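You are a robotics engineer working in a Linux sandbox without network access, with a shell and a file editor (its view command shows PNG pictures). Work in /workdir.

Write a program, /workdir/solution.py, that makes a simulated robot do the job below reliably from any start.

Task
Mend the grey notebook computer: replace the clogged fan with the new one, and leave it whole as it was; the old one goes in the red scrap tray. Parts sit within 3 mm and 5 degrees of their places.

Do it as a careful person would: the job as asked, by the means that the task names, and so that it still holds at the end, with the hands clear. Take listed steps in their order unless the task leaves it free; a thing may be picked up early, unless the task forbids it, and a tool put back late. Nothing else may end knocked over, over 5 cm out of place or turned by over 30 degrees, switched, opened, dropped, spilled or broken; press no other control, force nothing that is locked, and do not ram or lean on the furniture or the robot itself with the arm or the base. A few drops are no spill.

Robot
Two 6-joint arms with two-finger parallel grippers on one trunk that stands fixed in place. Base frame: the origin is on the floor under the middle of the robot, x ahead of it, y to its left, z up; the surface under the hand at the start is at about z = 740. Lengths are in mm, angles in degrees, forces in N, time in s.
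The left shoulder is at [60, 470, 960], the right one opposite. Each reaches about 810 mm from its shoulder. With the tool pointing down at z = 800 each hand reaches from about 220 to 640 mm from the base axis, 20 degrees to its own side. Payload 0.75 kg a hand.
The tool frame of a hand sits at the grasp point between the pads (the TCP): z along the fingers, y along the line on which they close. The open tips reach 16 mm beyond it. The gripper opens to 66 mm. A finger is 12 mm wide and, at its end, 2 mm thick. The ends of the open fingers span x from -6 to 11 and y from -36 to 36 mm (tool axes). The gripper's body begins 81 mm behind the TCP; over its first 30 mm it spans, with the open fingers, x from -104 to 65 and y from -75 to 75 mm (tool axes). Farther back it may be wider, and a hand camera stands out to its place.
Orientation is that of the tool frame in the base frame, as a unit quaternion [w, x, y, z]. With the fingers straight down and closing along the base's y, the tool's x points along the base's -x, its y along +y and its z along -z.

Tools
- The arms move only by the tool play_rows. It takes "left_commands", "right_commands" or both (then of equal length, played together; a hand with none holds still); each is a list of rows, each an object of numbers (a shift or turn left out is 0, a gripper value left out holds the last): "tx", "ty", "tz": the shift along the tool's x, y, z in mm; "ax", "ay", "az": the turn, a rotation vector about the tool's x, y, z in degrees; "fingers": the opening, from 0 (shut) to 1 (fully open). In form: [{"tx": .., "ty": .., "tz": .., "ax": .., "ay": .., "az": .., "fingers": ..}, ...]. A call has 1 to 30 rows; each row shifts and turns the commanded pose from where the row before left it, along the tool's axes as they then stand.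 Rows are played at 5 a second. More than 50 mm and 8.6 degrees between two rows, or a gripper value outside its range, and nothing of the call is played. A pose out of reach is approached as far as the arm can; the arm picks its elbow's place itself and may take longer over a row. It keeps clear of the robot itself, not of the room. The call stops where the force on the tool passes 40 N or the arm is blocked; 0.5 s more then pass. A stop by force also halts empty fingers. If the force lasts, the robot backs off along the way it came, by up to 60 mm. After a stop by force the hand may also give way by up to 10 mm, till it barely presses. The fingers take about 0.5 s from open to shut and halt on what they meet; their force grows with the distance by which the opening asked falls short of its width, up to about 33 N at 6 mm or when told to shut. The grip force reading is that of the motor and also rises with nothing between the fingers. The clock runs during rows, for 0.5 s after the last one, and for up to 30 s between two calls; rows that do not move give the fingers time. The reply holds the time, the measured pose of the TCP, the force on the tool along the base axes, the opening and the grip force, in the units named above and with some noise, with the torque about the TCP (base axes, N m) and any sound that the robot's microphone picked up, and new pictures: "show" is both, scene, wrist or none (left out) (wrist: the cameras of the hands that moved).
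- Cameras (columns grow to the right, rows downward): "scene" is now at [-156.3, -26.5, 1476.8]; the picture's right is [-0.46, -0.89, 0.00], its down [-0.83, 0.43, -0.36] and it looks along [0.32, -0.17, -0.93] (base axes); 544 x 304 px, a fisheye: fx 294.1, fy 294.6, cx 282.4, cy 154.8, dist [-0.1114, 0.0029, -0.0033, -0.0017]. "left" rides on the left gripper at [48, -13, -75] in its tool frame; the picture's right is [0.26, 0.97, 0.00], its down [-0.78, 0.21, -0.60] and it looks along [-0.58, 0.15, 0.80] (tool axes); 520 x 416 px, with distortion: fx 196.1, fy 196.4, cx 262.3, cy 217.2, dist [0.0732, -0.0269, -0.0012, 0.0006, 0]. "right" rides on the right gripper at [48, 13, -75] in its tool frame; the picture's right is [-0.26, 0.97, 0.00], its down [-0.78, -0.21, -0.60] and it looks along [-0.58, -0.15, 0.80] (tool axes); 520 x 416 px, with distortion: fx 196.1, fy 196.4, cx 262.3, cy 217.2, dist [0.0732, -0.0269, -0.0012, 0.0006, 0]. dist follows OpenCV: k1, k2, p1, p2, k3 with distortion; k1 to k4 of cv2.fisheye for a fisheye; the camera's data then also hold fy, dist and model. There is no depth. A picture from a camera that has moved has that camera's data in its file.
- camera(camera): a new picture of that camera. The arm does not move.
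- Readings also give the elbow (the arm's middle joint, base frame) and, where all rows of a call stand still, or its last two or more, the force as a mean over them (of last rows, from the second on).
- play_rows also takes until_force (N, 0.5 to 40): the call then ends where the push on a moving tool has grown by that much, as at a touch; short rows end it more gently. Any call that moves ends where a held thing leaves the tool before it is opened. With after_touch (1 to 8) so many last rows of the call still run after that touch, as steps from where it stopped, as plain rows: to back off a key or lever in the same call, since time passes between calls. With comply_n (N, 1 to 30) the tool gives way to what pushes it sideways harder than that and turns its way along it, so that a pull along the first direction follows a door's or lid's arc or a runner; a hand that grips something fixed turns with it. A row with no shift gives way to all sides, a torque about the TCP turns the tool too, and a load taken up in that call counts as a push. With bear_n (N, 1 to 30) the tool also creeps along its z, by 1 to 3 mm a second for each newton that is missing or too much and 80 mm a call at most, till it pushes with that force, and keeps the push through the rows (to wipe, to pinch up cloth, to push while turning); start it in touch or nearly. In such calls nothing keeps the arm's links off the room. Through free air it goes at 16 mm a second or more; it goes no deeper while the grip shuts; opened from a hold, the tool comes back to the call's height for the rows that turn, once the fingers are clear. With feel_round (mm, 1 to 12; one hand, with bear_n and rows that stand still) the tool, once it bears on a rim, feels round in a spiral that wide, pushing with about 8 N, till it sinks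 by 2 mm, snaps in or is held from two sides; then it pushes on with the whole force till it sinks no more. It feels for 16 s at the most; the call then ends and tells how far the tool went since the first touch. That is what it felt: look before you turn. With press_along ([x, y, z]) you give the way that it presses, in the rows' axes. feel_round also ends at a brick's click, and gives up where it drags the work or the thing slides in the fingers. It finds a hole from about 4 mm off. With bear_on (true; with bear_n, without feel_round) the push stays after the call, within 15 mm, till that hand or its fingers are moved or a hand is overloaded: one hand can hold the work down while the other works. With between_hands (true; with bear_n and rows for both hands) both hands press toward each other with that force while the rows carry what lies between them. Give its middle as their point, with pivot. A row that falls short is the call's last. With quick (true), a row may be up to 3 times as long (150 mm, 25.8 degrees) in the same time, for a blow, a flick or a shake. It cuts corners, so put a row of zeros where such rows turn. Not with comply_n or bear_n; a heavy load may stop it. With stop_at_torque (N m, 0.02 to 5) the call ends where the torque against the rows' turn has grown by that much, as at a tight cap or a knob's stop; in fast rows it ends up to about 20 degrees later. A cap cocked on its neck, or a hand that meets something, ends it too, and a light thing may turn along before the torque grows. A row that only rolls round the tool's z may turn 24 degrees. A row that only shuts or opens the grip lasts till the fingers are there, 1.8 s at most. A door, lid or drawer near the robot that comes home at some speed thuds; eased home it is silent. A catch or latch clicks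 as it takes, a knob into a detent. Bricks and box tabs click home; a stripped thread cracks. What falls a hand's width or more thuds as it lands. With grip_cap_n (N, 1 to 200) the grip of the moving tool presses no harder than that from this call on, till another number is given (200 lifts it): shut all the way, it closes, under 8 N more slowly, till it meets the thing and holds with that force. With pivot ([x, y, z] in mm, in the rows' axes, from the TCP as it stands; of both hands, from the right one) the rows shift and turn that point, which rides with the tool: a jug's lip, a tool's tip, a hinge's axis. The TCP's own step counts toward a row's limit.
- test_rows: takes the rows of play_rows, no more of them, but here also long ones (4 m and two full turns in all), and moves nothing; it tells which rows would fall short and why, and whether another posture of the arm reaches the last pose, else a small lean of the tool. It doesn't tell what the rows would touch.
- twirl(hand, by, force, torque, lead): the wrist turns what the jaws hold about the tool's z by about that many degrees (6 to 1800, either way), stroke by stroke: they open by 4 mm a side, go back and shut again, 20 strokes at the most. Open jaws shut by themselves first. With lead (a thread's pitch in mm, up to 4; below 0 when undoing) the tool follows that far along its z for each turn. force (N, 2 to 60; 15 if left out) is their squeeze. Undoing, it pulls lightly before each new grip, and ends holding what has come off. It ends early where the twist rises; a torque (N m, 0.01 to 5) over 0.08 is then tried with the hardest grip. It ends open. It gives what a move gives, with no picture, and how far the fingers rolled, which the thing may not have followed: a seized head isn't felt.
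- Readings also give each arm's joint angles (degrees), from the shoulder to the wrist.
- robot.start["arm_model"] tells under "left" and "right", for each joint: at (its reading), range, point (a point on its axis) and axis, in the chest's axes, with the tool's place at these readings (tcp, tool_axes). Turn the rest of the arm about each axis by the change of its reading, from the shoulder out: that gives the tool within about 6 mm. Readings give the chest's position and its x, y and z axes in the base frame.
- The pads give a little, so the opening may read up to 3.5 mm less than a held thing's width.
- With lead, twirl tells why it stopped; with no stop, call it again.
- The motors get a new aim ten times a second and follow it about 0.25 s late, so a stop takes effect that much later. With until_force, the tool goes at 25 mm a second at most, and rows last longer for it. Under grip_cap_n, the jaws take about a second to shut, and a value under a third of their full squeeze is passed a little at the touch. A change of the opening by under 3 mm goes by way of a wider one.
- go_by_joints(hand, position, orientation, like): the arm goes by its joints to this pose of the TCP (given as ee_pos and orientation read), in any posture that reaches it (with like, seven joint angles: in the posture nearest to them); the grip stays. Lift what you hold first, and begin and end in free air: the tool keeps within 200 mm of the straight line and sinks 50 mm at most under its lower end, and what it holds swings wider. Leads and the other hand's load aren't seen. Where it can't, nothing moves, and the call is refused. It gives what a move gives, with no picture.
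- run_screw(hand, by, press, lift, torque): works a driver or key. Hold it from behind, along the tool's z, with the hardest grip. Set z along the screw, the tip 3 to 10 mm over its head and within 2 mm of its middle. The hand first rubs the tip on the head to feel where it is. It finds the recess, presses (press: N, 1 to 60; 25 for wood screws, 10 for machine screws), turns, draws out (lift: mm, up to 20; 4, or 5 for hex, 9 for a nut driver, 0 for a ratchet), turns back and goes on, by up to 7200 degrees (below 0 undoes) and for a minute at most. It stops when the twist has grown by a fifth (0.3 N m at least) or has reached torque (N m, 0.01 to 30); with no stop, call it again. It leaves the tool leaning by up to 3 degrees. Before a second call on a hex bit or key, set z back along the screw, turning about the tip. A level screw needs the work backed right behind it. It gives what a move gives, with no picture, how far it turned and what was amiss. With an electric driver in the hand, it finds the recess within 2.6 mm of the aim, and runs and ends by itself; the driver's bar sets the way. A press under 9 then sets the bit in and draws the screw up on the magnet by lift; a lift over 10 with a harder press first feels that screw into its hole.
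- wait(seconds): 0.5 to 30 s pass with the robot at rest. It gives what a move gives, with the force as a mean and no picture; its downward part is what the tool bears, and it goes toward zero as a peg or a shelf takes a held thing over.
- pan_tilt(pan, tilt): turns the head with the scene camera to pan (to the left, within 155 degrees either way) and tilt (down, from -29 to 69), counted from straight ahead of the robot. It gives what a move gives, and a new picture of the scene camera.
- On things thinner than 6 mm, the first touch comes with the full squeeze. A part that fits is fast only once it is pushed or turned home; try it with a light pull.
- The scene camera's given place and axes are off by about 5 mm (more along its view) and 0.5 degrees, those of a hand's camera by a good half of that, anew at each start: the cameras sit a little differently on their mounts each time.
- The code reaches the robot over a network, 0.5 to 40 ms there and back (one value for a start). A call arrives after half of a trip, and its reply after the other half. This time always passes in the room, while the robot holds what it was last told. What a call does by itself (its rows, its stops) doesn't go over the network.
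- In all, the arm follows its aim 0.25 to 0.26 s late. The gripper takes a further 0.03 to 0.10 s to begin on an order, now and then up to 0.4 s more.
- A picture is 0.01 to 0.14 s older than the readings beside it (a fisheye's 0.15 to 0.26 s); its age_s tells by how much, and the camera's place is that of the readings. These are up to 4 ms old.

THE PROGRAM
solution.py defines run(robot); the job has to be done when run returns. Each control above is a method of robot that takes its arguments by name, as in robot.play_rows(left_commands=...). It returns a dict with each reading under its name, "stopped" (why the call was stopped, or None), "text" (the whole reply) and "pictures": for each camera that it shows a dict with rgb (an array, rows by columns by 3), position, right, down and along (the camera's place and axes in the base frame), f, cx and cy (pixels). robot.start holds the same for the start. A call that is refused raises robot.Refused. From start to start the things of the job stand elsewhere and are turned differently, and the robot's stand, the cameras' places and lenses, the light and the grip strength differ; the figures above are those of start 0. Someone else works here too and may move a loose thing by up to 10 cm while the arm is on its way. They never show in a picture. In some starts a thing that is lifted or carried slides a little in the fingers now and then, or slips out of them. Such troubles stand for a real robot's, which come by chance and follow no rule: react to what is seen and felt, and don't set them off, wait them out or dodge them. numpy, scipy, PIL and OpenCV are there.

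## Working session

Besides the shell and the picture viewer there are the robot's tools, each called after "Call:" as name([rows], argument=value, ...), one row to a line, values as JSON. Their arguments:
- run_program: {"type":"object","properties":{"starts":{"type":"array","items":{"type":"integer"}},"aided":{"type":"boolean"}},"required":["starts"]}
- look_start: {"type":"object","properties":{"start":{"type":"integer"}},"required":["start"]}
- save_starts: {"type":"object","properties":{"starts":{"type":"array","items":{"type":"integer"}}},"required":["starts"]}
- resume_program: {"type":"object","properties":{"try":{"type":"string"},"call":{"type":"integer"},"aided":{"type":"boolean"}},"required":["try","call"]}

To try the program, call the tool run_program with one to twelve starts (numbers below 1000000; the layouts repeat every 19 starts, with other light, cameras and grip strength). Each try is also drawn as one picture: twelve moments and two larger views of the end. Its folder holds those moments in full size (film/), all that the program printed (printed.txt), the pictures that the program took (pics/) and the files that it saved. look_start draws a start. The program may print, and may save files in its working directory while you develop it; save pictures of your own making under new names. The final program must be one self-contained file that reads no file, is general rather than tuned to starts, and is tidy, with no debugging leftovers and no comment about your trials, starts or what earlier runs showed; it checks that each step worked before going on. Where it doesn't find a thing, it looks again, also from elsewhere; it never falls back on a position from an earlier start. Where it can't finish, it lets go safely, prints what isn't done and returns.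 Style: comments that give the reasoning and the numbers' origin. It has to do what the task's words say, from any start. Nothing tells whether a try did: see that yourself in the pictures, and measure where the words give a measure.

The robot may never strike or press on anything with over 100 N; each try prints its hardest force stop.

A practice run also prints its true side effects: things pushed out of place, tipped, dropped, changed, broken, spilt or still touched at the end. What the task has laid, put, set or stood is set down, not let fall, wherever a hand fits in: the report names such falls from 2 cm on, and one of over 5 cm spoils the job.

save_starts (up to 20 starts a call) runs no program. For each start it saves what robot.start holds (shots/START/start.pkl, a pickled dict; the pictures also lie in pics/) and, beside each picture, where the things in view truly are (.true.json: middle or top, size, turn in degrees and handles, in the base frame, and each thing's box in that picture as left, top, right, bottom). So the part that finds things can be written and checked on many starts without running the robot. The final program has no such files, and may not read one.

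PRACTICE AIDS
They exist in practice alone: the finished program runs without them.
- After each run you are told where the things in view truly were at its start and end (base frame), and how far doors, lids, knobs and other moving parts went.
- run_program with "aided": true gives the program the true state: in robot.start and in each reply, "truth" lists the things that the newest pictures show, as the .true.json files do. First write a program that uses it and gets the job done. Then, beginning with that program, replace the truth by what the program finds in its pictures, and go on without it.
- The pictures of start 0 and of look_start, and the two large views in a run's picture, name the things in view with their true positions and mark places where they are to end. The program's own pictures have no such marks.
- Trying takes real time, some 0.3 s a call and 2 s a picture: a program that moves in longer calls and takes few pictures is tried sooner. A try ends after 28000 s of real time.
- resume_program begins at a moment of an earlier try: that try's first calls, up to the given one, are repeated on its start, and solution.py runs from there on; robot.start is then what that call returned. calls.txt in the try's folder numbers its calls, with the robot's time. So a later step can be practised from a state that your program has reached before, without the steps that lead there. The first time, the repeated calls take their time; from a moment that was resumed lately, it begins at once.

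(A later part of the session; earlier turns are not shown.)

Call:
run_program(starts=[0,2,6], aided=true)

```text
start 0: the program ran to its end; ended at 465 s after 319 calls; force stops 0; side effects: none; picture: runs/013_start0/film.png
truly, at the start (base frame, mm): new fan middle [321.0, -67.0, 745.0], turned 34.0 degrees; service hatch middle [375.0, 100.0, 782.0], turned -90.0 degrees; red scrap tray top [410.0, -250.0, 744.0], turned -90.0 degrees; grey notebook computer middle [340.0, 175.0, 764.0], turned -90.0 degrees; red scrap tray middle [410.0, -250.0, 754.0], turned -90.0 degrees; leaflet middle [657.0, 106.0, 873.0], turned -75.0 degrees
truly, at the end (base frame, mm): service hatch middle [375.0, 100.0, 782.0], turned -90.0 degrees; clogged fan middle [412.0, -250.0, 749.0], turned -90.0 degrees; red scrap tray top [410.0, -250.0, 744.0], turned -90.0 degrees; red scrap tray middle [410.0, -250.0, 754.0], turned -90.0 degrees; blue test mainboard middle [430.0, -730.0, 765.0], turned -90.0 degrees; grey notebook computer middle [340.0, 175.0, 764.0], turned -90.0 degrees
88s   see service hatch False share 0.32 n 136 [est-true [26.  24.1 -0.4] yaw 1.4 tilt 0.5/0 true(nb) [-26. 276. -32.]]
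Again: the service hatch is not where it was
 271   398s  look#36 left [340.  476.7 832.8] share 0.00 n 4 UNSURE [-0.42 -0.22  0.56 -0.12 -0.16 -1.93]
 271   398s   see service hatch True share 0.99 n 159 [est-true [-4.4 -0.  -0.2] yaw 0.3 tilt 0.6/0 true(nb) [-26. 276. -32.]]
 273   398s TAKE left service hatch at [310.  453.  739.3  -0.3   0.5  -1.5] grip yaw 90 lean 0
 277   408s  look#37 left [310.5 458.1 824.1] share 0.00 n 0 UNSURE [-0.42 -0.22  0.56 -0.12 -0.16 -1.93]
 277   408s   see service hatch True share 1.00 n 151 [est-true [-3.9 -0.6 -0.4] yaw 0.3 tilt 0.6/0 true(nb) [-26. 276. -32.]]
 279   411s  look#38 left [308.9 455.6 778.9] share 0.00 n 0 UNSURE [-0.42 -0.22  0.56 -0.12 -0.16 -1.93]
 279   411s   see service hatch True share 1.00 n 130 [est-true [-4.2 -0.6 -0.1] yaw 0.4 tilt 0.3/0 true(nb) [-26. 276. -32.]]
 285   419s   lower left False end [-0.8  0.9  0.4] rot [0.1 0.1 0. ] | (-0.1 -0.5 11.3 3) (2.3 -0.8 8.4 3) (1.3 0.4 5.6 2) (-0.2 0.5 1.4 4) (-0.8 0.9 0.4 3)
 286   421s   fingers left 0 -> 11.0
 287   422s SEAT service hatch
 290   428s  look#39 left [376.7 107.4 816.9] share 0.94 n 86 sure [-0.42 -0.26  0.66 -0.1  -0.32 -2.08]
 290   428s   held True service hatch share 0.99 n 93 [ 0.7  0.2 -0.5  0.1  0.7 -0.1] [est-true [ 0.2  1.6 -1. ] yaw 0.2 tilt 0.6/0 true(nb) [ 35. -76.  26.]]
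 292   429s  look#40 left [376.8 106.8 806.7] share 0.96 n 82 sure [-0.39 -0.27  0.71 -0.14 -0.42 -1.95]
 292   429s   held True service hatch share 1.00 n 93 [ 0.  0.  0. -0.  0. -0.] [est-true [-0.8  1.1 -0.3] yaw -0.1 tilt 0.2/1 true(nb) [ 36. -76.  15.]]
   HEARD 304 snap
 304   441s   lower left True end [-0.4  0.4 -0.7] rot [0.1 0.  0.1] | (-0.4 0.1 5.5 1) (0.1 -0.3 5.0 1) (1.0 -1.2 4.3 1) (0.9 0.1 2.8 5) (0.6 0.1 2.4 3) (-0.2 0.6 0.7 4) (-0.1 0.5 0.7 6) (-0.0 0.4 0.5 7) (-0.4 0.4 -0.7 12)
 313   450s   lower left True end [-0.   0.3 -0.8] rot [0.1 0.  0.1] | (-0.4 0.4 -0.7 12) (-0.3 0.4 -0.7 14) (-0.3 0.4 -0.7 14) (-0.3 0.4 -0.7 16) (-0.2 0.4 -0.7 18) (-0.2 0.4 -0.7 19) (-0.1 0.3 -0.8 21) (-0.0 0.3 -0.8 21) (-0.0 0.3 -0.8 24) (-0.0 0.3 -0.8 25)
 314   452s   fingers left 34 -> 33.8
 316   454s  look#41 left [376.7 107.3 817.6] share 0.95 n 192 sure [-0.42 -0.26  0.66 -0.06 -0.3  -1.91]
 316   454s   see service hatch True share 1.00 n 133 [est-true [-0.1  0.7 -1. ] yaw 0.1 tilt 0.7/0 true(nb) [ 35. -75.   4.]]
real 853 cpu 123

start 2: the program ran to its end; ended at 420 s after 308 calls; force stops 0; side effects: none; picture: runs/013_start2/film.png
truly, at the start (base frame, mm): new fan middle [322.0, 45.0, 745.0], turned -168.0 degrees; service hatch middle [375.0, 200.0, 782.0], turned -90.0 degrees; red scrap tray top [410.0, -150.0, 744.0], turned -90.0 degrees; grey notebook computer middle [340.0, 275.0, 764.0], turned -90.0 degrees; red scrap tray middle [410.0, -150.0, 754.0], turned -90.0 degrees; leaflet middle [653.0, 164.0, 873.0], turned -79.0 degrees
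truly, at the end (base frame, mm): service hatch middle [375.0, 200.0, 782.0], turned -90.0 degrees; clogged fan middle [410.0, -150.0, 749.0], turned -90.0 degrees; red scrap tray top [410.0, -150.0, 744.0], turned -90.0 degrees; blue test mainboard middle [430.0, -630.0, 765.0], turned -90.0 degrees; grey notebook computer middle [340.0, 275.0, 764.0], turned -90.0 degrees; red scrap tray middle [410.0, -150.0, 754.0], turned -90.0 degrees; leaflet middle [653.0, 164.0, 873.0], turned -79.0 degrees
HEARD 262 snap
 264   362s   lower left True end [0.1 0.3 0.3] rot [ 0.1 -0.1 -0.3] | (-0.2 0.5 0.4 15) (-0.1 0.4 0.4 17) (-0.0 0.4 0.3 19) (-0.0 0.3 0.3 21) (0.1 0.3 0.3 23) (0.1 0.3 0.3 25)
 265   364s   fingers left 32 -> 31.8
 267   365s  look#33 left [373.7 200.9 798.7] share 1.00 n 211 sure [ 1.28  0.26 -0.08 -2.58 -1.11  0.01]
 267   365s   see fan clamp True share 0.98 n 62 [est-true [-0.7  0.4 -0.3] yaw -0.0 tilt 4.6/0 true(nb) [ 27. -75.  -9.]]
 269   365s TAKE left service hatch at [352.8 585.4 740.6   1.1  -0.   -0.8] grip yaw 90 lean 0
 273   372s  look#34 left [354.3 589.6 821.8] share 0.00 n 0 UNSURE [ 1.28  0.26 -0.08 -2.58 -1.11  0.01]
 273   372s   see service hatch True share 0.98 n 147 [est-true [ 3.  -2.4  0.5] yaw -0.7 tilt 1.0/0 true(nb) [  8. 314. -32.]]
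 275   375s  look#35 left [351.8 589.4 780.3] share 0.00 n 0 UNSURE [ 1.28  0.26 -0.08 -2.58 -1.11  0.01]
 275   375s   see service hatch True share 0.98 n 129 [est-true [ 2.3 -2.8  0.4] yaw -0.5 tilt 1.0/0 true(nb) [  8. 314. -32.]]
 280   382s   lower left False end [ 0.1 -0.6 -0.4] rot [-0.2 -0.5 -0.6] | (-0.6 -0.4 12.1 2) (3.4 0.8 9.1 2) (0.7 0.8 5.7 2) (-0.6 0.3 2.5 2) (0.1 -0.6 -0.4 3)
 281   383s   fingers left 0 -> 11.2
 282   385s SEAT service hatch
 285   390s  look#36 left [376.3 204.3 815.3] share 1.00 n 79 sure [ 1.31  0.25 -0.08 -2.61 -1.14  0.21]
 285   390s   held True service hatch share 0.98 n 88 [-0.4  0.  -0.7 -0.3 -0.7 -0.2] [est-true [ 0.5 -0.4  0.4] yaw 0.4 tilt 0.6/0 true(nb) [ 35. -73.  24.]]
 287   392s  look#37 left [376.2 201.9 808.7] share 0.99 n 76 sure [ 1.31  0.21 -0.1  -2.68 -1.13  0.43]
 287   392s   held True service hatch share 0.99 n 88 [ 0.   0.  -0.  -0.1 -0.  -0. ] [est-true [ 0.4 -0.9  0.8] yaw 0.1 tilt 0.4/0 true(nb) [ 35. -75.  17.]]
   HEARD 295 snap
 298   403s   lower left True end [ 0.6 -0.8  1. ] rot [-0.  -0.3 -0.3] | (0.5 -0.0 7.0 0) (-0.2 -0.5 5.0 1) (0.3 -0.2 4.2 3) (0.6 -0.4 3.0 2) (0.6 -0.4 2.2 3) (0.4 -0.8 1.0 2) (0.5 -0.8 1.0 10) (0.6 -0.8 1.0 11) (0.6 -0.8 1.0 15)
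 303   408s   lower left True end [ 0.8 -1.   0.9] rot [-0.1 -0.4 -0.3] | (0.6 -0.8 1.0 15) (0.7 -0.8 0.9 18) (0.7 -0.8 0.9 19) (0.8 -0.9 0.9 22) (0.8 -0.9 0.9 24) (0.8 -1.0 0.9 26)
 304   409s   fingers left 34 -> 33.1
 306   411s  look#38 left [377.9 201.7 815. ] share 1.00 n 203 sure [ 1.37  0.22 -0.   -2.74 -1.19  0.16]
 306   411s   see service hatch True share 0.98 n 126 [est-true [ 0.1 -1.   0.2] yaw -0.4 tilt 1.1/0 true(nb) [ 35. -75.   4.]]
real 815 cpu 116

start 6: the program ran to its end; ended at 461 s after 338 calls; force stops 1, the hardest at 40 N; side effects: none; picture: runs/013_start6/film.png
truly, at the start (base frame, mm): new fan middle [257.0, -189.0, 745.0], turned 36.0 degrees; service hatch middle [375.0, 0.0, 782.0], turned -90.0 degrees; red scrap tray top [410.0, -350.0, 744.0], turned -90.0 degrees; grey notebook computer middle [340.0, 75.0, 764.0], turned -90.0 degrees; leaflet middle [613.0, 46.0, 873.0], turned -80.0 degrees; red scrap tray middle [410.0, -350.0, 754.0], turned -90.0 degrees
truly, at the end (base frame, mm): service hatch middle [375.0, -1.0, 782.0], turned -90.0 degrees; clogged fan middle [409.0, -350.0, 749.0], turned -90.0 degrees; red scrap tray top [410.0, -350.0, 744.0], turned -90.0 degrees; red scrap tray middle [410.0, -350.0, 754.0], turned -90.0 degrees; blue test mainboard middle [430.0, -830.0, 765.0], turned -90.0 degrees; grey notebook computer middle [340.0, 74.0, 764.0], turned -90.0 degrees
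(0.2 -0.7 0.0 24) (0.2 -0.7 -0.1 25)
 286   391s   fingers left 32 -> 31.6
 288   393s  look#34 left [365.6  -5.  802.6] share 1.00 n 87 sure [ 1.2   0.76 -0.72 -4.18  1.12 -0.95]
 288   393s   see fan clamp True share 0.98 n 62 [est-true [ 0.2 -0.5 -0. ] yaw -0.2 tilt 0.8/0 true(nb) [ 27. -75.  -9.]]
 290   393s TAKE left service hatch at [347.7 379.2 738.4  -0.8   0.2  -0.9] grip yaw 90 lean 0
 295   406s  look#35 left [347.8 383.7 819.9] share 0.00 n 0 UNSURE [ 1.2   0.76 -0.72 -4.18  1.12 -0.95]
 295   406s   see service hatch True share 0.98 n 147 [est-true [-1.6 -0.8 -1.6] yaw -0.4 tilt 0.9/0 true(nb) [  9. 303. -32.]]
 297   409s  look#36 left [349.2 383.  778.6] share 0.00 n 0 UNSURE [ 1.2   0.76 -0.72 -4.18  1.12 -0.95]
 297   409s   see service hatch True share 0.97 n 131 [est-true [-1.4 -1.1 -2.1] yaw -0.5 tilt 0.7/0 true(nb) [  9. 303. -32.]]
 302   415s   lower left False end [ 1.5 -0.9  0.7] rot [-0.2 -0.2  0.1] | (-0.4 0.6 10.2 2) (-1.0 -0.2 6.9 2) (0.6 -0.4 2.9 2) (1.5 -0.9 0.7 3)
 303   417s   fingers left 0 -> 10.9
 304   418s SEAT service hatch
 307   424s  look#37 left [371.1   9.  811.8] share 0.97 n 96 sure [ 0.89  0.47 -0.28 -3.81  0.91 -1.18]
 307   424s   held True service hatch share 0.99 n 92 [ 2.1  0.2 -1.4 -0.8 -0.9 -0.1] [est-true [ 0.7 -1.3  0.5] yaw 0.0 tilt 2.2/1 true(nb) [ 32. -72.  20.]]
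 309   426s  look#38 left [372.7   6.  808.5] share 0.98 n 104 sure [ 0.99  0.49 -0.3  -3.89  0.9  -1.11]
 309   426s   held True service hatch share 0.98 n 92 [ 0.  -0.  -0.  -0.1 -0.1 -0. ] [est-true [-0.3 -1.7  0.4] yaw -0.2 tilt 0.3/1 true(nb) [ 35. -75.  17.]]
   HEARD 319 snap
 323   439s   lower left True end [ 0.4 -1.2 -0.1] rot [-0.2  0.  -0.1] | (0.2 -0.1 8.5 2) (0.2 0.0 5.0 0) (0.3 -0.1 4.9 -0) (0.1 -0.5 4.2 2) (1.0 -0.9 3.1 2) (-0.1 -0.8 2.1 2) (-0.2 -0.7 2.0 1) (-0.2 -0.7 1.9 2) (0.1 -0.8 1.4 4) (0.2 -1.0 0.1 4) (0.3 -1.1 0.0 7) (0.3 -1.1 0.0 9) (0.4 -1.2 -0.1 10) (0.4 -1.2 -0.1 12)
 332   447s   lower left True end [ 0.7 -1.5 -0.3] rot [-0.3  0.1 -0.1] | (0.4 -1.2 -0.1 12) (0.4 -1.2 -0.1 14) (0.5 -1.3 -0.1 14) (0.5 -1.3 -0.1 18) (0.5 -1.3 -0.2 18) (0.5 -1.4 -0.2 20) (0.5 -1.4 -0.2 20) (0.6 -1.4 -0.3 23) (0.6 -1.5 -0.3 24) (0.7 -1.5 -0.3 25)
 333   449s   fingers left 34 -> 33.5
 335   451s  look#39 left [376.6   5.7 815.5] share 0.99 n 220 sure [ 1.1   0.37 -0.06 -4.06  0.61 -1.11]
 335   451s   see service hatch True share 0.98 n 133 [est-true [ 0.2 -1.1  0.3] yaw -0.1 tilt 1.3/0 true(nb) [ 35. -75.   4.]]
real 876 cpu 114
```

```bash
cd /workdir; grep -v " look#" runs/013_start6/printed.txt | cut -c1-330
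```

```text
   1     2s mount left share 1.00 n 62 [-3.2  2.6  6.4 -0.2 -0.   0. ]
   2     4s mount right share 1.00 n 62 [ 3.8  1.9 -3.1 -0.1 -0.   0.1]
  13    36s survey [338.7  76.6 778.    0.    0.   -0.5] [ 1.   0.2  0.1 -4.1  0.5 -1.1] [-0.2 -0.  -0.2  0.6  1.1 -3. ]
  13    36s sight True new fan share 0.92 n 132 [est-true [0.1 0.4 0.3] yaw -1.1 tilt 0.2/0 true(nb) [ -83. -264.  -33.]]
  13    36s sight True scrap tray share 0.82 n 66 [est-true [ 2.5 -3.1 -1.2] yaw 1.0 tilt 3.5/0 true(nb) [  70. -425.  -24.]]
  15    36s TAKE left service hatch at [373.1   1.3 775.    0.    0.   -0.5] grip yaw 90 lean 0
  17    67s   see service hatch True share 1.00 n 146 [est-true [ 0.   0.8 -1.1] yaw 0.1 tilt 1.1/0 true(nb) [ 35. -75.   4.]]
  19    71s   see service hatch True share 0.97 n 130 [est-true [-0.   1.  -0.9] yaw 0.1 tilt 0.9/0 true(nb) [ 35. -75.   4.]]
  24    77s   lower left False end [ 0.5 -0.2  0.4] rot [ 0.3 -0.  -0.2] | (-1.1 0.8 10.6 1) (0.1 -0.2 6.7 -0) (-0.8 0.4 2.0 1) (-0.0 -0.7 1.3 1) (0.5 -0.2 0.4 -2)
  25    79s   fingers left 0 -> 10.8
   HEARD 26 pop
  26    80s LAY left service hatch [350.  380.  740.    0.    0.   -0.5]
  29    85s   held True service hatch share 0.93 n 89 [-0.4  0.2 -0.4  0.   0.6 -0.1] [est-true [-2.2  1.6 -1.2] yaw 0.2 tilt 1.3/1 true(nb) [ 15. 301.  33.]]
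  39    95s   lower left True end [ 0.8 -0.5 -2.1] rot [-0.1 -0.2 -0.3] | (1.2 0.2 13.5 3) (0.2 -0.4 11.3 2) (-0.2 0.6 9.3 2) (1.0 -0.1 7.1 1) (-0.5 -0.7 5.3 2) (-1.4 -0.3 3.0 2) (0.5 0.5 0.9 1) (0.6 -0.4 -1.2 2) (0.7 -0.4 -1.9 6) (0.8 -0.5 -2.1 16)
  40    97s   fingers left 34 -> 33.6
  42    99s   see service hatch True share 0.98 n 131 [est-true [-2.4  0.7 -1.1] yaw -0.4 tilt 0.8/0 true(nb) [  9. 302. -32.]]
  44    99s TAKE left fan clamp at [365.1   1.4 764.    0.    0.   -0.5] grip yaw -90 lean 0
  48   112s   see fan clamp True share 1.00 n 62 [est-true [ 0.3 -0.4 -0.6] yaw -0.3 tilt 1.2/0 true(nb) [ 27. -75.  -9.]]
  50   114s   see fan clamp True share 0.98 n 62 [est-true [ 0.1 -0.5 -0.4] yaw -0.3 tilt 2.0/0 true(nb) [ 27. -75.  -9.]]
  54   118s   lower left False end [-0.4  0.7 -0.7] rot [ 0.3  0.1 -0.1] | (0.1 0.4 11.5 3) (-0.3 0.3 7.7 0) (-0.2 -0.1 4.4 2) (-0.4 0.7 -0.7 1)
  55   119s   fingers left 0 -> 9.2
   HEARD 56 pop
  56   121s LAY left fan clamp [465.  330.  740.    0.    0.   -0.5]
  59   126s   held True fan clamp share 1.00 n 42 [-0.5  0.  -0.7  0.1 -0.2 -0.1] [est-true [-0.1  1.  -1.1] yaw 0.3 tilt 0.6/1 true(nb) [125. 252.  31.]]
  70   137s   lower left True end [ 0.5  0.  -2.1] rot [-0.1 -0.1 -0.1] | (0.7 0.3 13.1 2) (-0.3 0.9 10.6 2) (1.3 -0.1 8.0 2) (1.6 -0.1 6.7 1) (0.6 -0.0 5.0 2) (-0.4 -0.5 2.9 3) (-0.9 -0.2 0.8 2) (0.1 0.2 -1.4 3) (0.1 -0.0 -1.9 6) (0.3 0.1 -2.0 8) (0.5 0.0 -2.1 14)
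  71   138s   fingers left 32 -> 31.3
  73   140s   see fan clamp True share 0.98 n 62 [est-true [ 0.4  2.7 -2.8] yaw -0.3 tilt 1.8/0 true(nb) [125. 254. -33.]]
  77   147s TAKE right clogged fan at [381.1   1.3 753.    0.    0.   -0.5] grip yaw 0 lean 0
  80   153s   see clogged fan True share 0.97 n 109 [est-true [ 0.2 -0.   1.1] yaw 0.1 tilt 0.4/0 true(nb) [ 43. -75. -20.]]
  82   155s   see clogged fan True share 0.96 n 109 [est-true [ 0.1 -0.2  1.1] yaw -0.1 tilt 1.0/0 true(nb) [ 43. -75. -20.]]
  87   160s   lower right False end [ 0.1 -0.2 -0.7] rot [-0.   0.  -0.1] | (-0.5 -0.6 10.2 2) (-0.3 -1.0 7.0 2) (-0.4 0.5 3.8 3) (0.7 0.4 1.3 3) (0.1 -0.2 -0.7 1)
  88   161s   fingers right 0 -> 53.0
  93   170s   held True clogged fan share 0.94 n 97 [-0.6 -0.1  0.6  0.1  2.3  0.2] [est-true [ 3.9 -0.3  2.4] yaw -0.2 tilt 1.4/1 true(nb) [  72. -426.   15.]]
  93   170s   see scrap tray True share 0.94 n 32 [est-true [ 4.6 -1.2  1.8] yaw -0.4 tilt 2.1/0 true(nb) [  70. -425.  -24.]]
 102   181s   lower right True end [-0.5 -0.9  2.1] rot [-0.2  0.1 -0.3] | (-0.1 0.3 12.1 3) (-1.4 0.0 9.0 1) (-0.7 -0.6 7.8 3) (3.1 1.9 7.1 3) (-1.3 -0.8 4.7 1) (-0.7 -0.9 2.2 5) (-0.5 -0.9 2.1 9)
 103   182s   fingers right 66 -> 65.9
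 105   184s   see clogged fan True share 1.00 n 109 [est-true [ 5.6 -1.2  2.3] yaw -0.3 tilt 0.6/0 true(nb) [  69. -425.  -29.]]
   test: right hand would fall short: row 6 (row 6: the arm would meet the robot's body; short by 11.0 mm and 0.0 degre
 112   188s TAKE right new fan at [ 253.6 -186.2  739.8    0.3    0.   124.4] grip yaw 90 lean 0
 116   205s   see new fan True share 1.00 n 132 [est-true [3.2 1.6 1.8] yaw -0.9 tilt 0.9/0 true(nb) [ -83. -264.  -33.]]
 118   207s   see new fan True share 0.99 n 132 [est-true [3.7 1.2 1.3] yaw -0.7 tilt 1.1/0 true(nb) [ -83. -264.  -33.]]
 124   213s   lower right False end [ 0.7 -0.4 -0.5] rot [-0.   0.1 -0.1] | (-0.2 0.0 10.6 2) (1.2 0.2 7.9 2) (1.0 1.5 4.5 3) (-0.7 0.4 0.7 3) (0.7 -0.4 -0.5 3)
 125   214s   fingers right 0 -> 52.8
 126   216s LAY right new fan [278.1   2.1 778.    0.    0.   -0.5]
 130   225s   held True new fan share 0.97 n 116 [-0.5  0.   0.4 -0.5  0.6 -0. ] [est-true [-0.3  0.5  0.4] yaw 0.3 tilt 1.6/1 true(nb) [-62. -75.  23.]]
 141   236s   lower right True end [1.1 2.1 0.5] rot [ 0.5 -0.2 -0.1] | (1.2 0.8 11.2 -2) (-0.4 0.3 8.9 -3) (-0.9 -0.0 7.6 1) (-1.2 -0.5 5.9 1) (0.4 -0.7 3.1 2) (0.9 0.6 2.2 2) (-0.5 -0.5 0.5 2) (-0.1 0.1 0.7 6) (0.4 1.1 0.6 6) (0.7 1.7 0.6 8) (1.1 2.1 0.5 10)
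 142   237s   fingers right 66 -> 66.0
 145   240s   see new fan True share 0.98 n 132 [est-true [-0.3 -0.   1.5] yaw -0.0 tilt 0.8/0 true(nb) [-59. -73.   5.]]
 149   246s TAKE left new fan at [278.7   4.  779.   -0.5   0.7  -0.5] grip yaw 0 lean 0
 151   251s   see new fan True share 0.95 n 132 [est-true [-0.5  0.1  1.3] yaw -0.2 tilt 0.9/0 true(nb) [-59. -73.   5.]]
 153   253s   see new fan True share 0.95 n 132 [est-true [-0.4  0.3  1.3] yaw -0.2 tilt 1.3/0 true(nb) [-59. -73.   5.]]
 158   258s   lower left False end [-0.3  0.4 -1.1] rot [-0.  0. -0.] | (1.0 -0.2 12.2 2) (-0.1 0.1 8.8 2) (-0.8 0.6 5.0 3) (-0.5 -0.5 1.7 2) (-0.3 0.4 -1.1 0)
 159   259s   fingers left 0 -> 53.0
 160   261s SEAT new fan
 162   263s   held True new fan share 0.85 n 119 [-0.2  0.  -0.   0.6  1.2  0.2] [est-true [-0.3  1.2 -0.8] yaw -0.1 tilt 0.9/1 true(nb) [ 43. -76.  25.]]
 164   265s   held True new fan share 0.72 n 120 [ 0.3  0.1  0.3 -0.1  2.7 -0.2] [est-true [-0.5  1.5 -1. ] yaw 0.0 tilt 2.8/1 true(nb) [ 43. -77.   9.]]
 187   287s   lower left True end [ 0.2  0.1 -0.6] rot [-0.1  0.3  0.1] | (-0.1 -0.0 21.0 -2) (-0.4 0.8 17.4 1) (-0.7 1.6 15.5 1) (-0.7 1.5 15.3 1) (-0.8 1.7 14.5 2) (-0.5 1.5 12.4 2) (-0.6 1.4 11.0 2) (-0.5 1.5 9.8 1) (-0.8 1.7 8.6 1) (-0.2 1.0 7.0 2) (-0.6 1.3 4.9 2) (-0.4 1.0 4.6 2) (-0.7 1.6 1.2 1) (-0.6 1.5 1.0 3) (-0.6 1.4
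 188   288s   fingers left 66 -> 64.1
 190   290s   see new fan True share 0.73 n 132 [est-true [0.2 1.4 0.7] yaw 0.4 tilt 0.7/0 true(nb) [ 43. -76. -20.]]
 192   290s TAKE left fan clamp at [466.1 332.2 737.3  -1.5   1.   -0.7] grip yaw 90 lean 0
 196   298s   see fan clamp True share 0.98 n 62 [est-true [-2.5  2.9 -3.1] yaw -0.1 tilt 1.7/0 true(nb) [125. 254. -33.]]
 198   299s   see fan clamp True share 0.98 n 62 [est-true [-3.1  2.1 -3.1] yaw -0.2 tilt 2.6/0 true(nb) [125. 254. -33.]]
 203   304s   lower left False end [1.7 0.1 0.4] rot [ 0.1 -0.3  0.2] | (0.5 -0.5 12.2 1) (-0.4 -0.2 7.7 2) (-0.3 -0.9 3.7 2) (0.1 0.0 0.9 1) (1.7 0.1 0.4 2)
 204   306s   fingers left 0 -> 9.0
 205   307s SEAT fan clamp
 208   312s   held True fan clamp share 0.97 n 40 [ 0.6  0.3 -0.7 -0.1 -0.9  0.3] [est-true [-0.6  0.7 -0.5] yaw -0.4 tilt 1.4/1 true(nb) [ 25. -74.  23.]]
 210   314s   held True fan clamp share 0.97 n 40 [-0.  -0.1 -0.3 -0.2 -0.1  0. ] [est-true [-0.2 -0.1  1. ] yaw -0.2 tilt 0.5/1 true(nb) [ 27. -76.   6.]]
   HEARD 220 snap
 223   327s   lower left True end [-0.3 -0.2  1. ] rot [ 0.2  0.2 -0.2] | (0.2 0.6 8.2 0) (0.1 0.2 6.9 1) (-0.1 0.2 6.4 1) (-0.1 -0.3 4.6 1) (-0.2 -0.4 2.5 1) (-0.2 -0.5 2.3 3) (-0.2 -0.5 2.0 4) (-0.4 -0.1 1.1 8) (-0.4 -0.1 1.1 10) (-0.3 -0.2 1.1 12) (-0.3 -0.2 1.0 14)
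 238   340s   lower left True end [ 0.1 -1.3 -0.7] rot [-0.2  0.2 -0.2] | (-0.3 -0.2 1.0 14) (-0.3 -0.3 1.0 15) (-0.2 -0.3 1.0 16) (-0.2 -0.3 0.9 18) (-0.2 -0.3 0.9 17) (-0.1 -0.4 0.8 21) (-0.1 -0.4 0.8 20) (-0.1 -0.4 0.8 19) (-0.1 -0.4 0.8 22) (-0.1 -0.4 0.8 23) (-0.1 -0.5 0.7 23) (-0.1 -0.5 0.7 24) (0.0 -0.6 0.6 24) (0.2 -0.9 
   STOP 239 stopped in row 1 (left hand): the force on the tool passed its limit at 40 N (the readings are from after the stop); the commanded pose is now the measured one
Again: the left arm was stopped: stopped in row 1 (left hand): the force on the tool passed its limit at 40 N (the readings are from after the stop); the commanded pose is now the measured one
 244   350s   see fan clamp True share 0.95 n 62 [est-true [0.4 0.2 0.2] yaw 0.2 tilt 0.2/0 true(nb) [ 27. -75.  -9.]]
 246   350s TAKE left fan clamp at [365.4   1.6 764.2  -0.1   0.2  -0.2] grip yaw -90 lean 0
 248   355s   see fan clamp True share 1.00 n 62 [est-true [ 0.2 -0.4 -0.4] yaw -0.2 tilt 1.8/0 true(nb) [ 27. -75.  -9.]]
 250   357s   see fan clamp True share 0.98 n 62 [est-true [ 0.  -0.5 -0.3] yaw -0.2 tilt 2.2/0 true(nb) [ 27. -75.  -9.]]
 254   361s   lower left False end [ 0.5 -0.7  0.2] rot [-0.1 -0.2 -0. ] | (-0.6 0.1 12.4 2) (0.2 -0.3 8.9 2) (-0.8 1.1 1.8 -0) (0.5 -0.7 0.2 2)
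 255   362s   fingers left 0 -> 9.2
   HEARD 256 pop
 256   364s SEAT fan clamp
 259   366s   held True fan clamp share 1.00 n 41 [ 0.2  0.  -1.4  0.4 -0.2 -0.2] [est-true [-0.   0.1 -0.7] yaw 0.2 tilt 0.5/0 true(nb) [ 26. -75.  28.]]
 261   367s   held True fan clamp share 0.98 n 41 [-0.  -0.  -0.2  0.2 -0.2  0. ] [est-true [-0.1  0.1  0.1] yaw 0.1 tilt 0.3/1 true(nb) [ 27. -74.   6.]]
   HEARD 270 snap
 274   380s   lower left True end [ 0.  -0.5  0.2] rot [ 0.  -0.2 -0. ] | (0.6 -0.2 10.3 2) (0.1 0.5 8.1 2) (1.0 -0.4 6.8 0) (-0.3 -0.1 3.7 2) (-0.4 0.1 3.0 3) (-0.4 -0.0 2.5 2) (-0.2 -0.3 2.0 2) (-0.2 -0.4 1.6 3) (-0.2 -0.3 0.3 4) (-0.2 -0.4 0.4 7) (-0.1 -0.4 0.2 7) (-0.1 -0.4 0.2 9) (0.0 -0.5 0.2 12)
 285   390s   lower left True end [ 0.2 -0.7 -0.1] rot [-0.2 -0.2 -0.1] | (0.0 -0.5 0.2 12) (0.0 -0.5 0.1 13) (0.0 -0.5 0.1 15) (0.0 -0.6 0.1 17) (0.1 -0.6 0.1 18) (0.1 -0.6 0.0 19) (0.1 -0.6 0.0 20) (0.1 -0.7 0.0 22) (0.1 -0.7 0.0 23) (0.1 -0.7 0.0 21) (0.2 -0.7 0.0 24) (0.2 -0.7 -0.1 25)
 286   391s   fingers left 32 -> 31.6
 288   393s   see fan clamp True share 0.98 n 62 [est-true [ 0.2 -0.5 -0. ] yaw -0.2 tilt 0.8/0 true(nb) [ 27. -75.  -9.]]
 290   393s TAKE left service hatch at [347.7 379.2 738.4  -0.8   0.2  -0.9] grip yaw 90 lean 0
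 295   406s   see service hatch True share 0.98 n 147 [est-true [-1.6 -0.8 -1.6] yaw -0.4 tilt 0.9/0 true(nb) [  9. 303. -32.]]
 297   409s   see service hatch True share 0.97 n 131 [est-true [-1.4 -1.1 -2.1] yaw -0.5 tilt 0.7/0 true(nb) [  9. 303. -32.]]
 302   415s   lower left False end [ 1.5 -0.9  0.7] rot [-0.2 -0.2  0.1] | (-0.4 0.6 10.2 2) (-1.0 -0.2 6.9 2) (0.6 -0.4 2.9 2) (1.5 -0.9 0.7 3)
 303   417s   fingers left 0 -> 10.9
 304   418s SEAT service hatch
 307   424s   held True service hatch share 0.99 n 92 [ 2.1  0.2 -1.4 -0.8 -0.9 -0.1] [est-true [ 0.7 -1.3  0.5] yaw 0.0 tilt 2.2/1 true(nb) [ 32. -72.  20.]]
 309   426s   held True service hatch share 0.98 n 92 [ 0.  -0.  -0.  -0.1 -0.1 -0. ] [est-true [-0.3 -1.7  0.4] yaw -0.2 tilt 0.3/1 true(nb) [ 35. -75.  17.]]
   HEARD 319 snap
 323   439s   lower left True end [ 0.4 -1.2 -0.1] rot [-0.2  0.  -0.1] | (0.2 -0.1 8.5 2) (0.2 0.0 5.0 0) (0.3 -0.1 4.9 -0) (0.1 -0.5 4.2 2) (1.0 -0.9 3.1 2) (-0.1 -0.8 2.1 2) (-0.2 -0.7 2.0 1) (-0.2 -0.7 1.9 2) (0.1 -0.8 1.4 4) (0.2 -1.0 0.1 4) (0.3 -1.1 0.0 7) (0.3 -1.1 0.0 9) (0.4 -1.2 -0.1 10) (0.4 -1.2 -0.1 12)
 332   447s   lower left True end [ 0.7 -1.5 -0.3] rot [-0.3  0.1 -0.1] | (0.4 -1.2 -0.1 12) (0.4 -1.2 -0.1 14) (0.5 -1.3 -0.1 14) (0.5 -1.3 -0.1 18) (0.5 -1.3 -0.2 18) (0.5 -1.4 -0.2 20) (0.5 -1.4 -0.2 20) (0.6 -1.4 -0.3 23) (0.6 -1.5 -0.3 24) (0.7 -1.5 -0.3 25)
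 333   449s   fingers left 34 -> 33.5
 335   451s   see service hatch True share 0.98 n 133 [est-true [ 0.2 -1.1  0.3] yaw -0.1 tilt 1.3/0 true(nb) [ 35. -75.   4.]]
real 876 cpu 114
```

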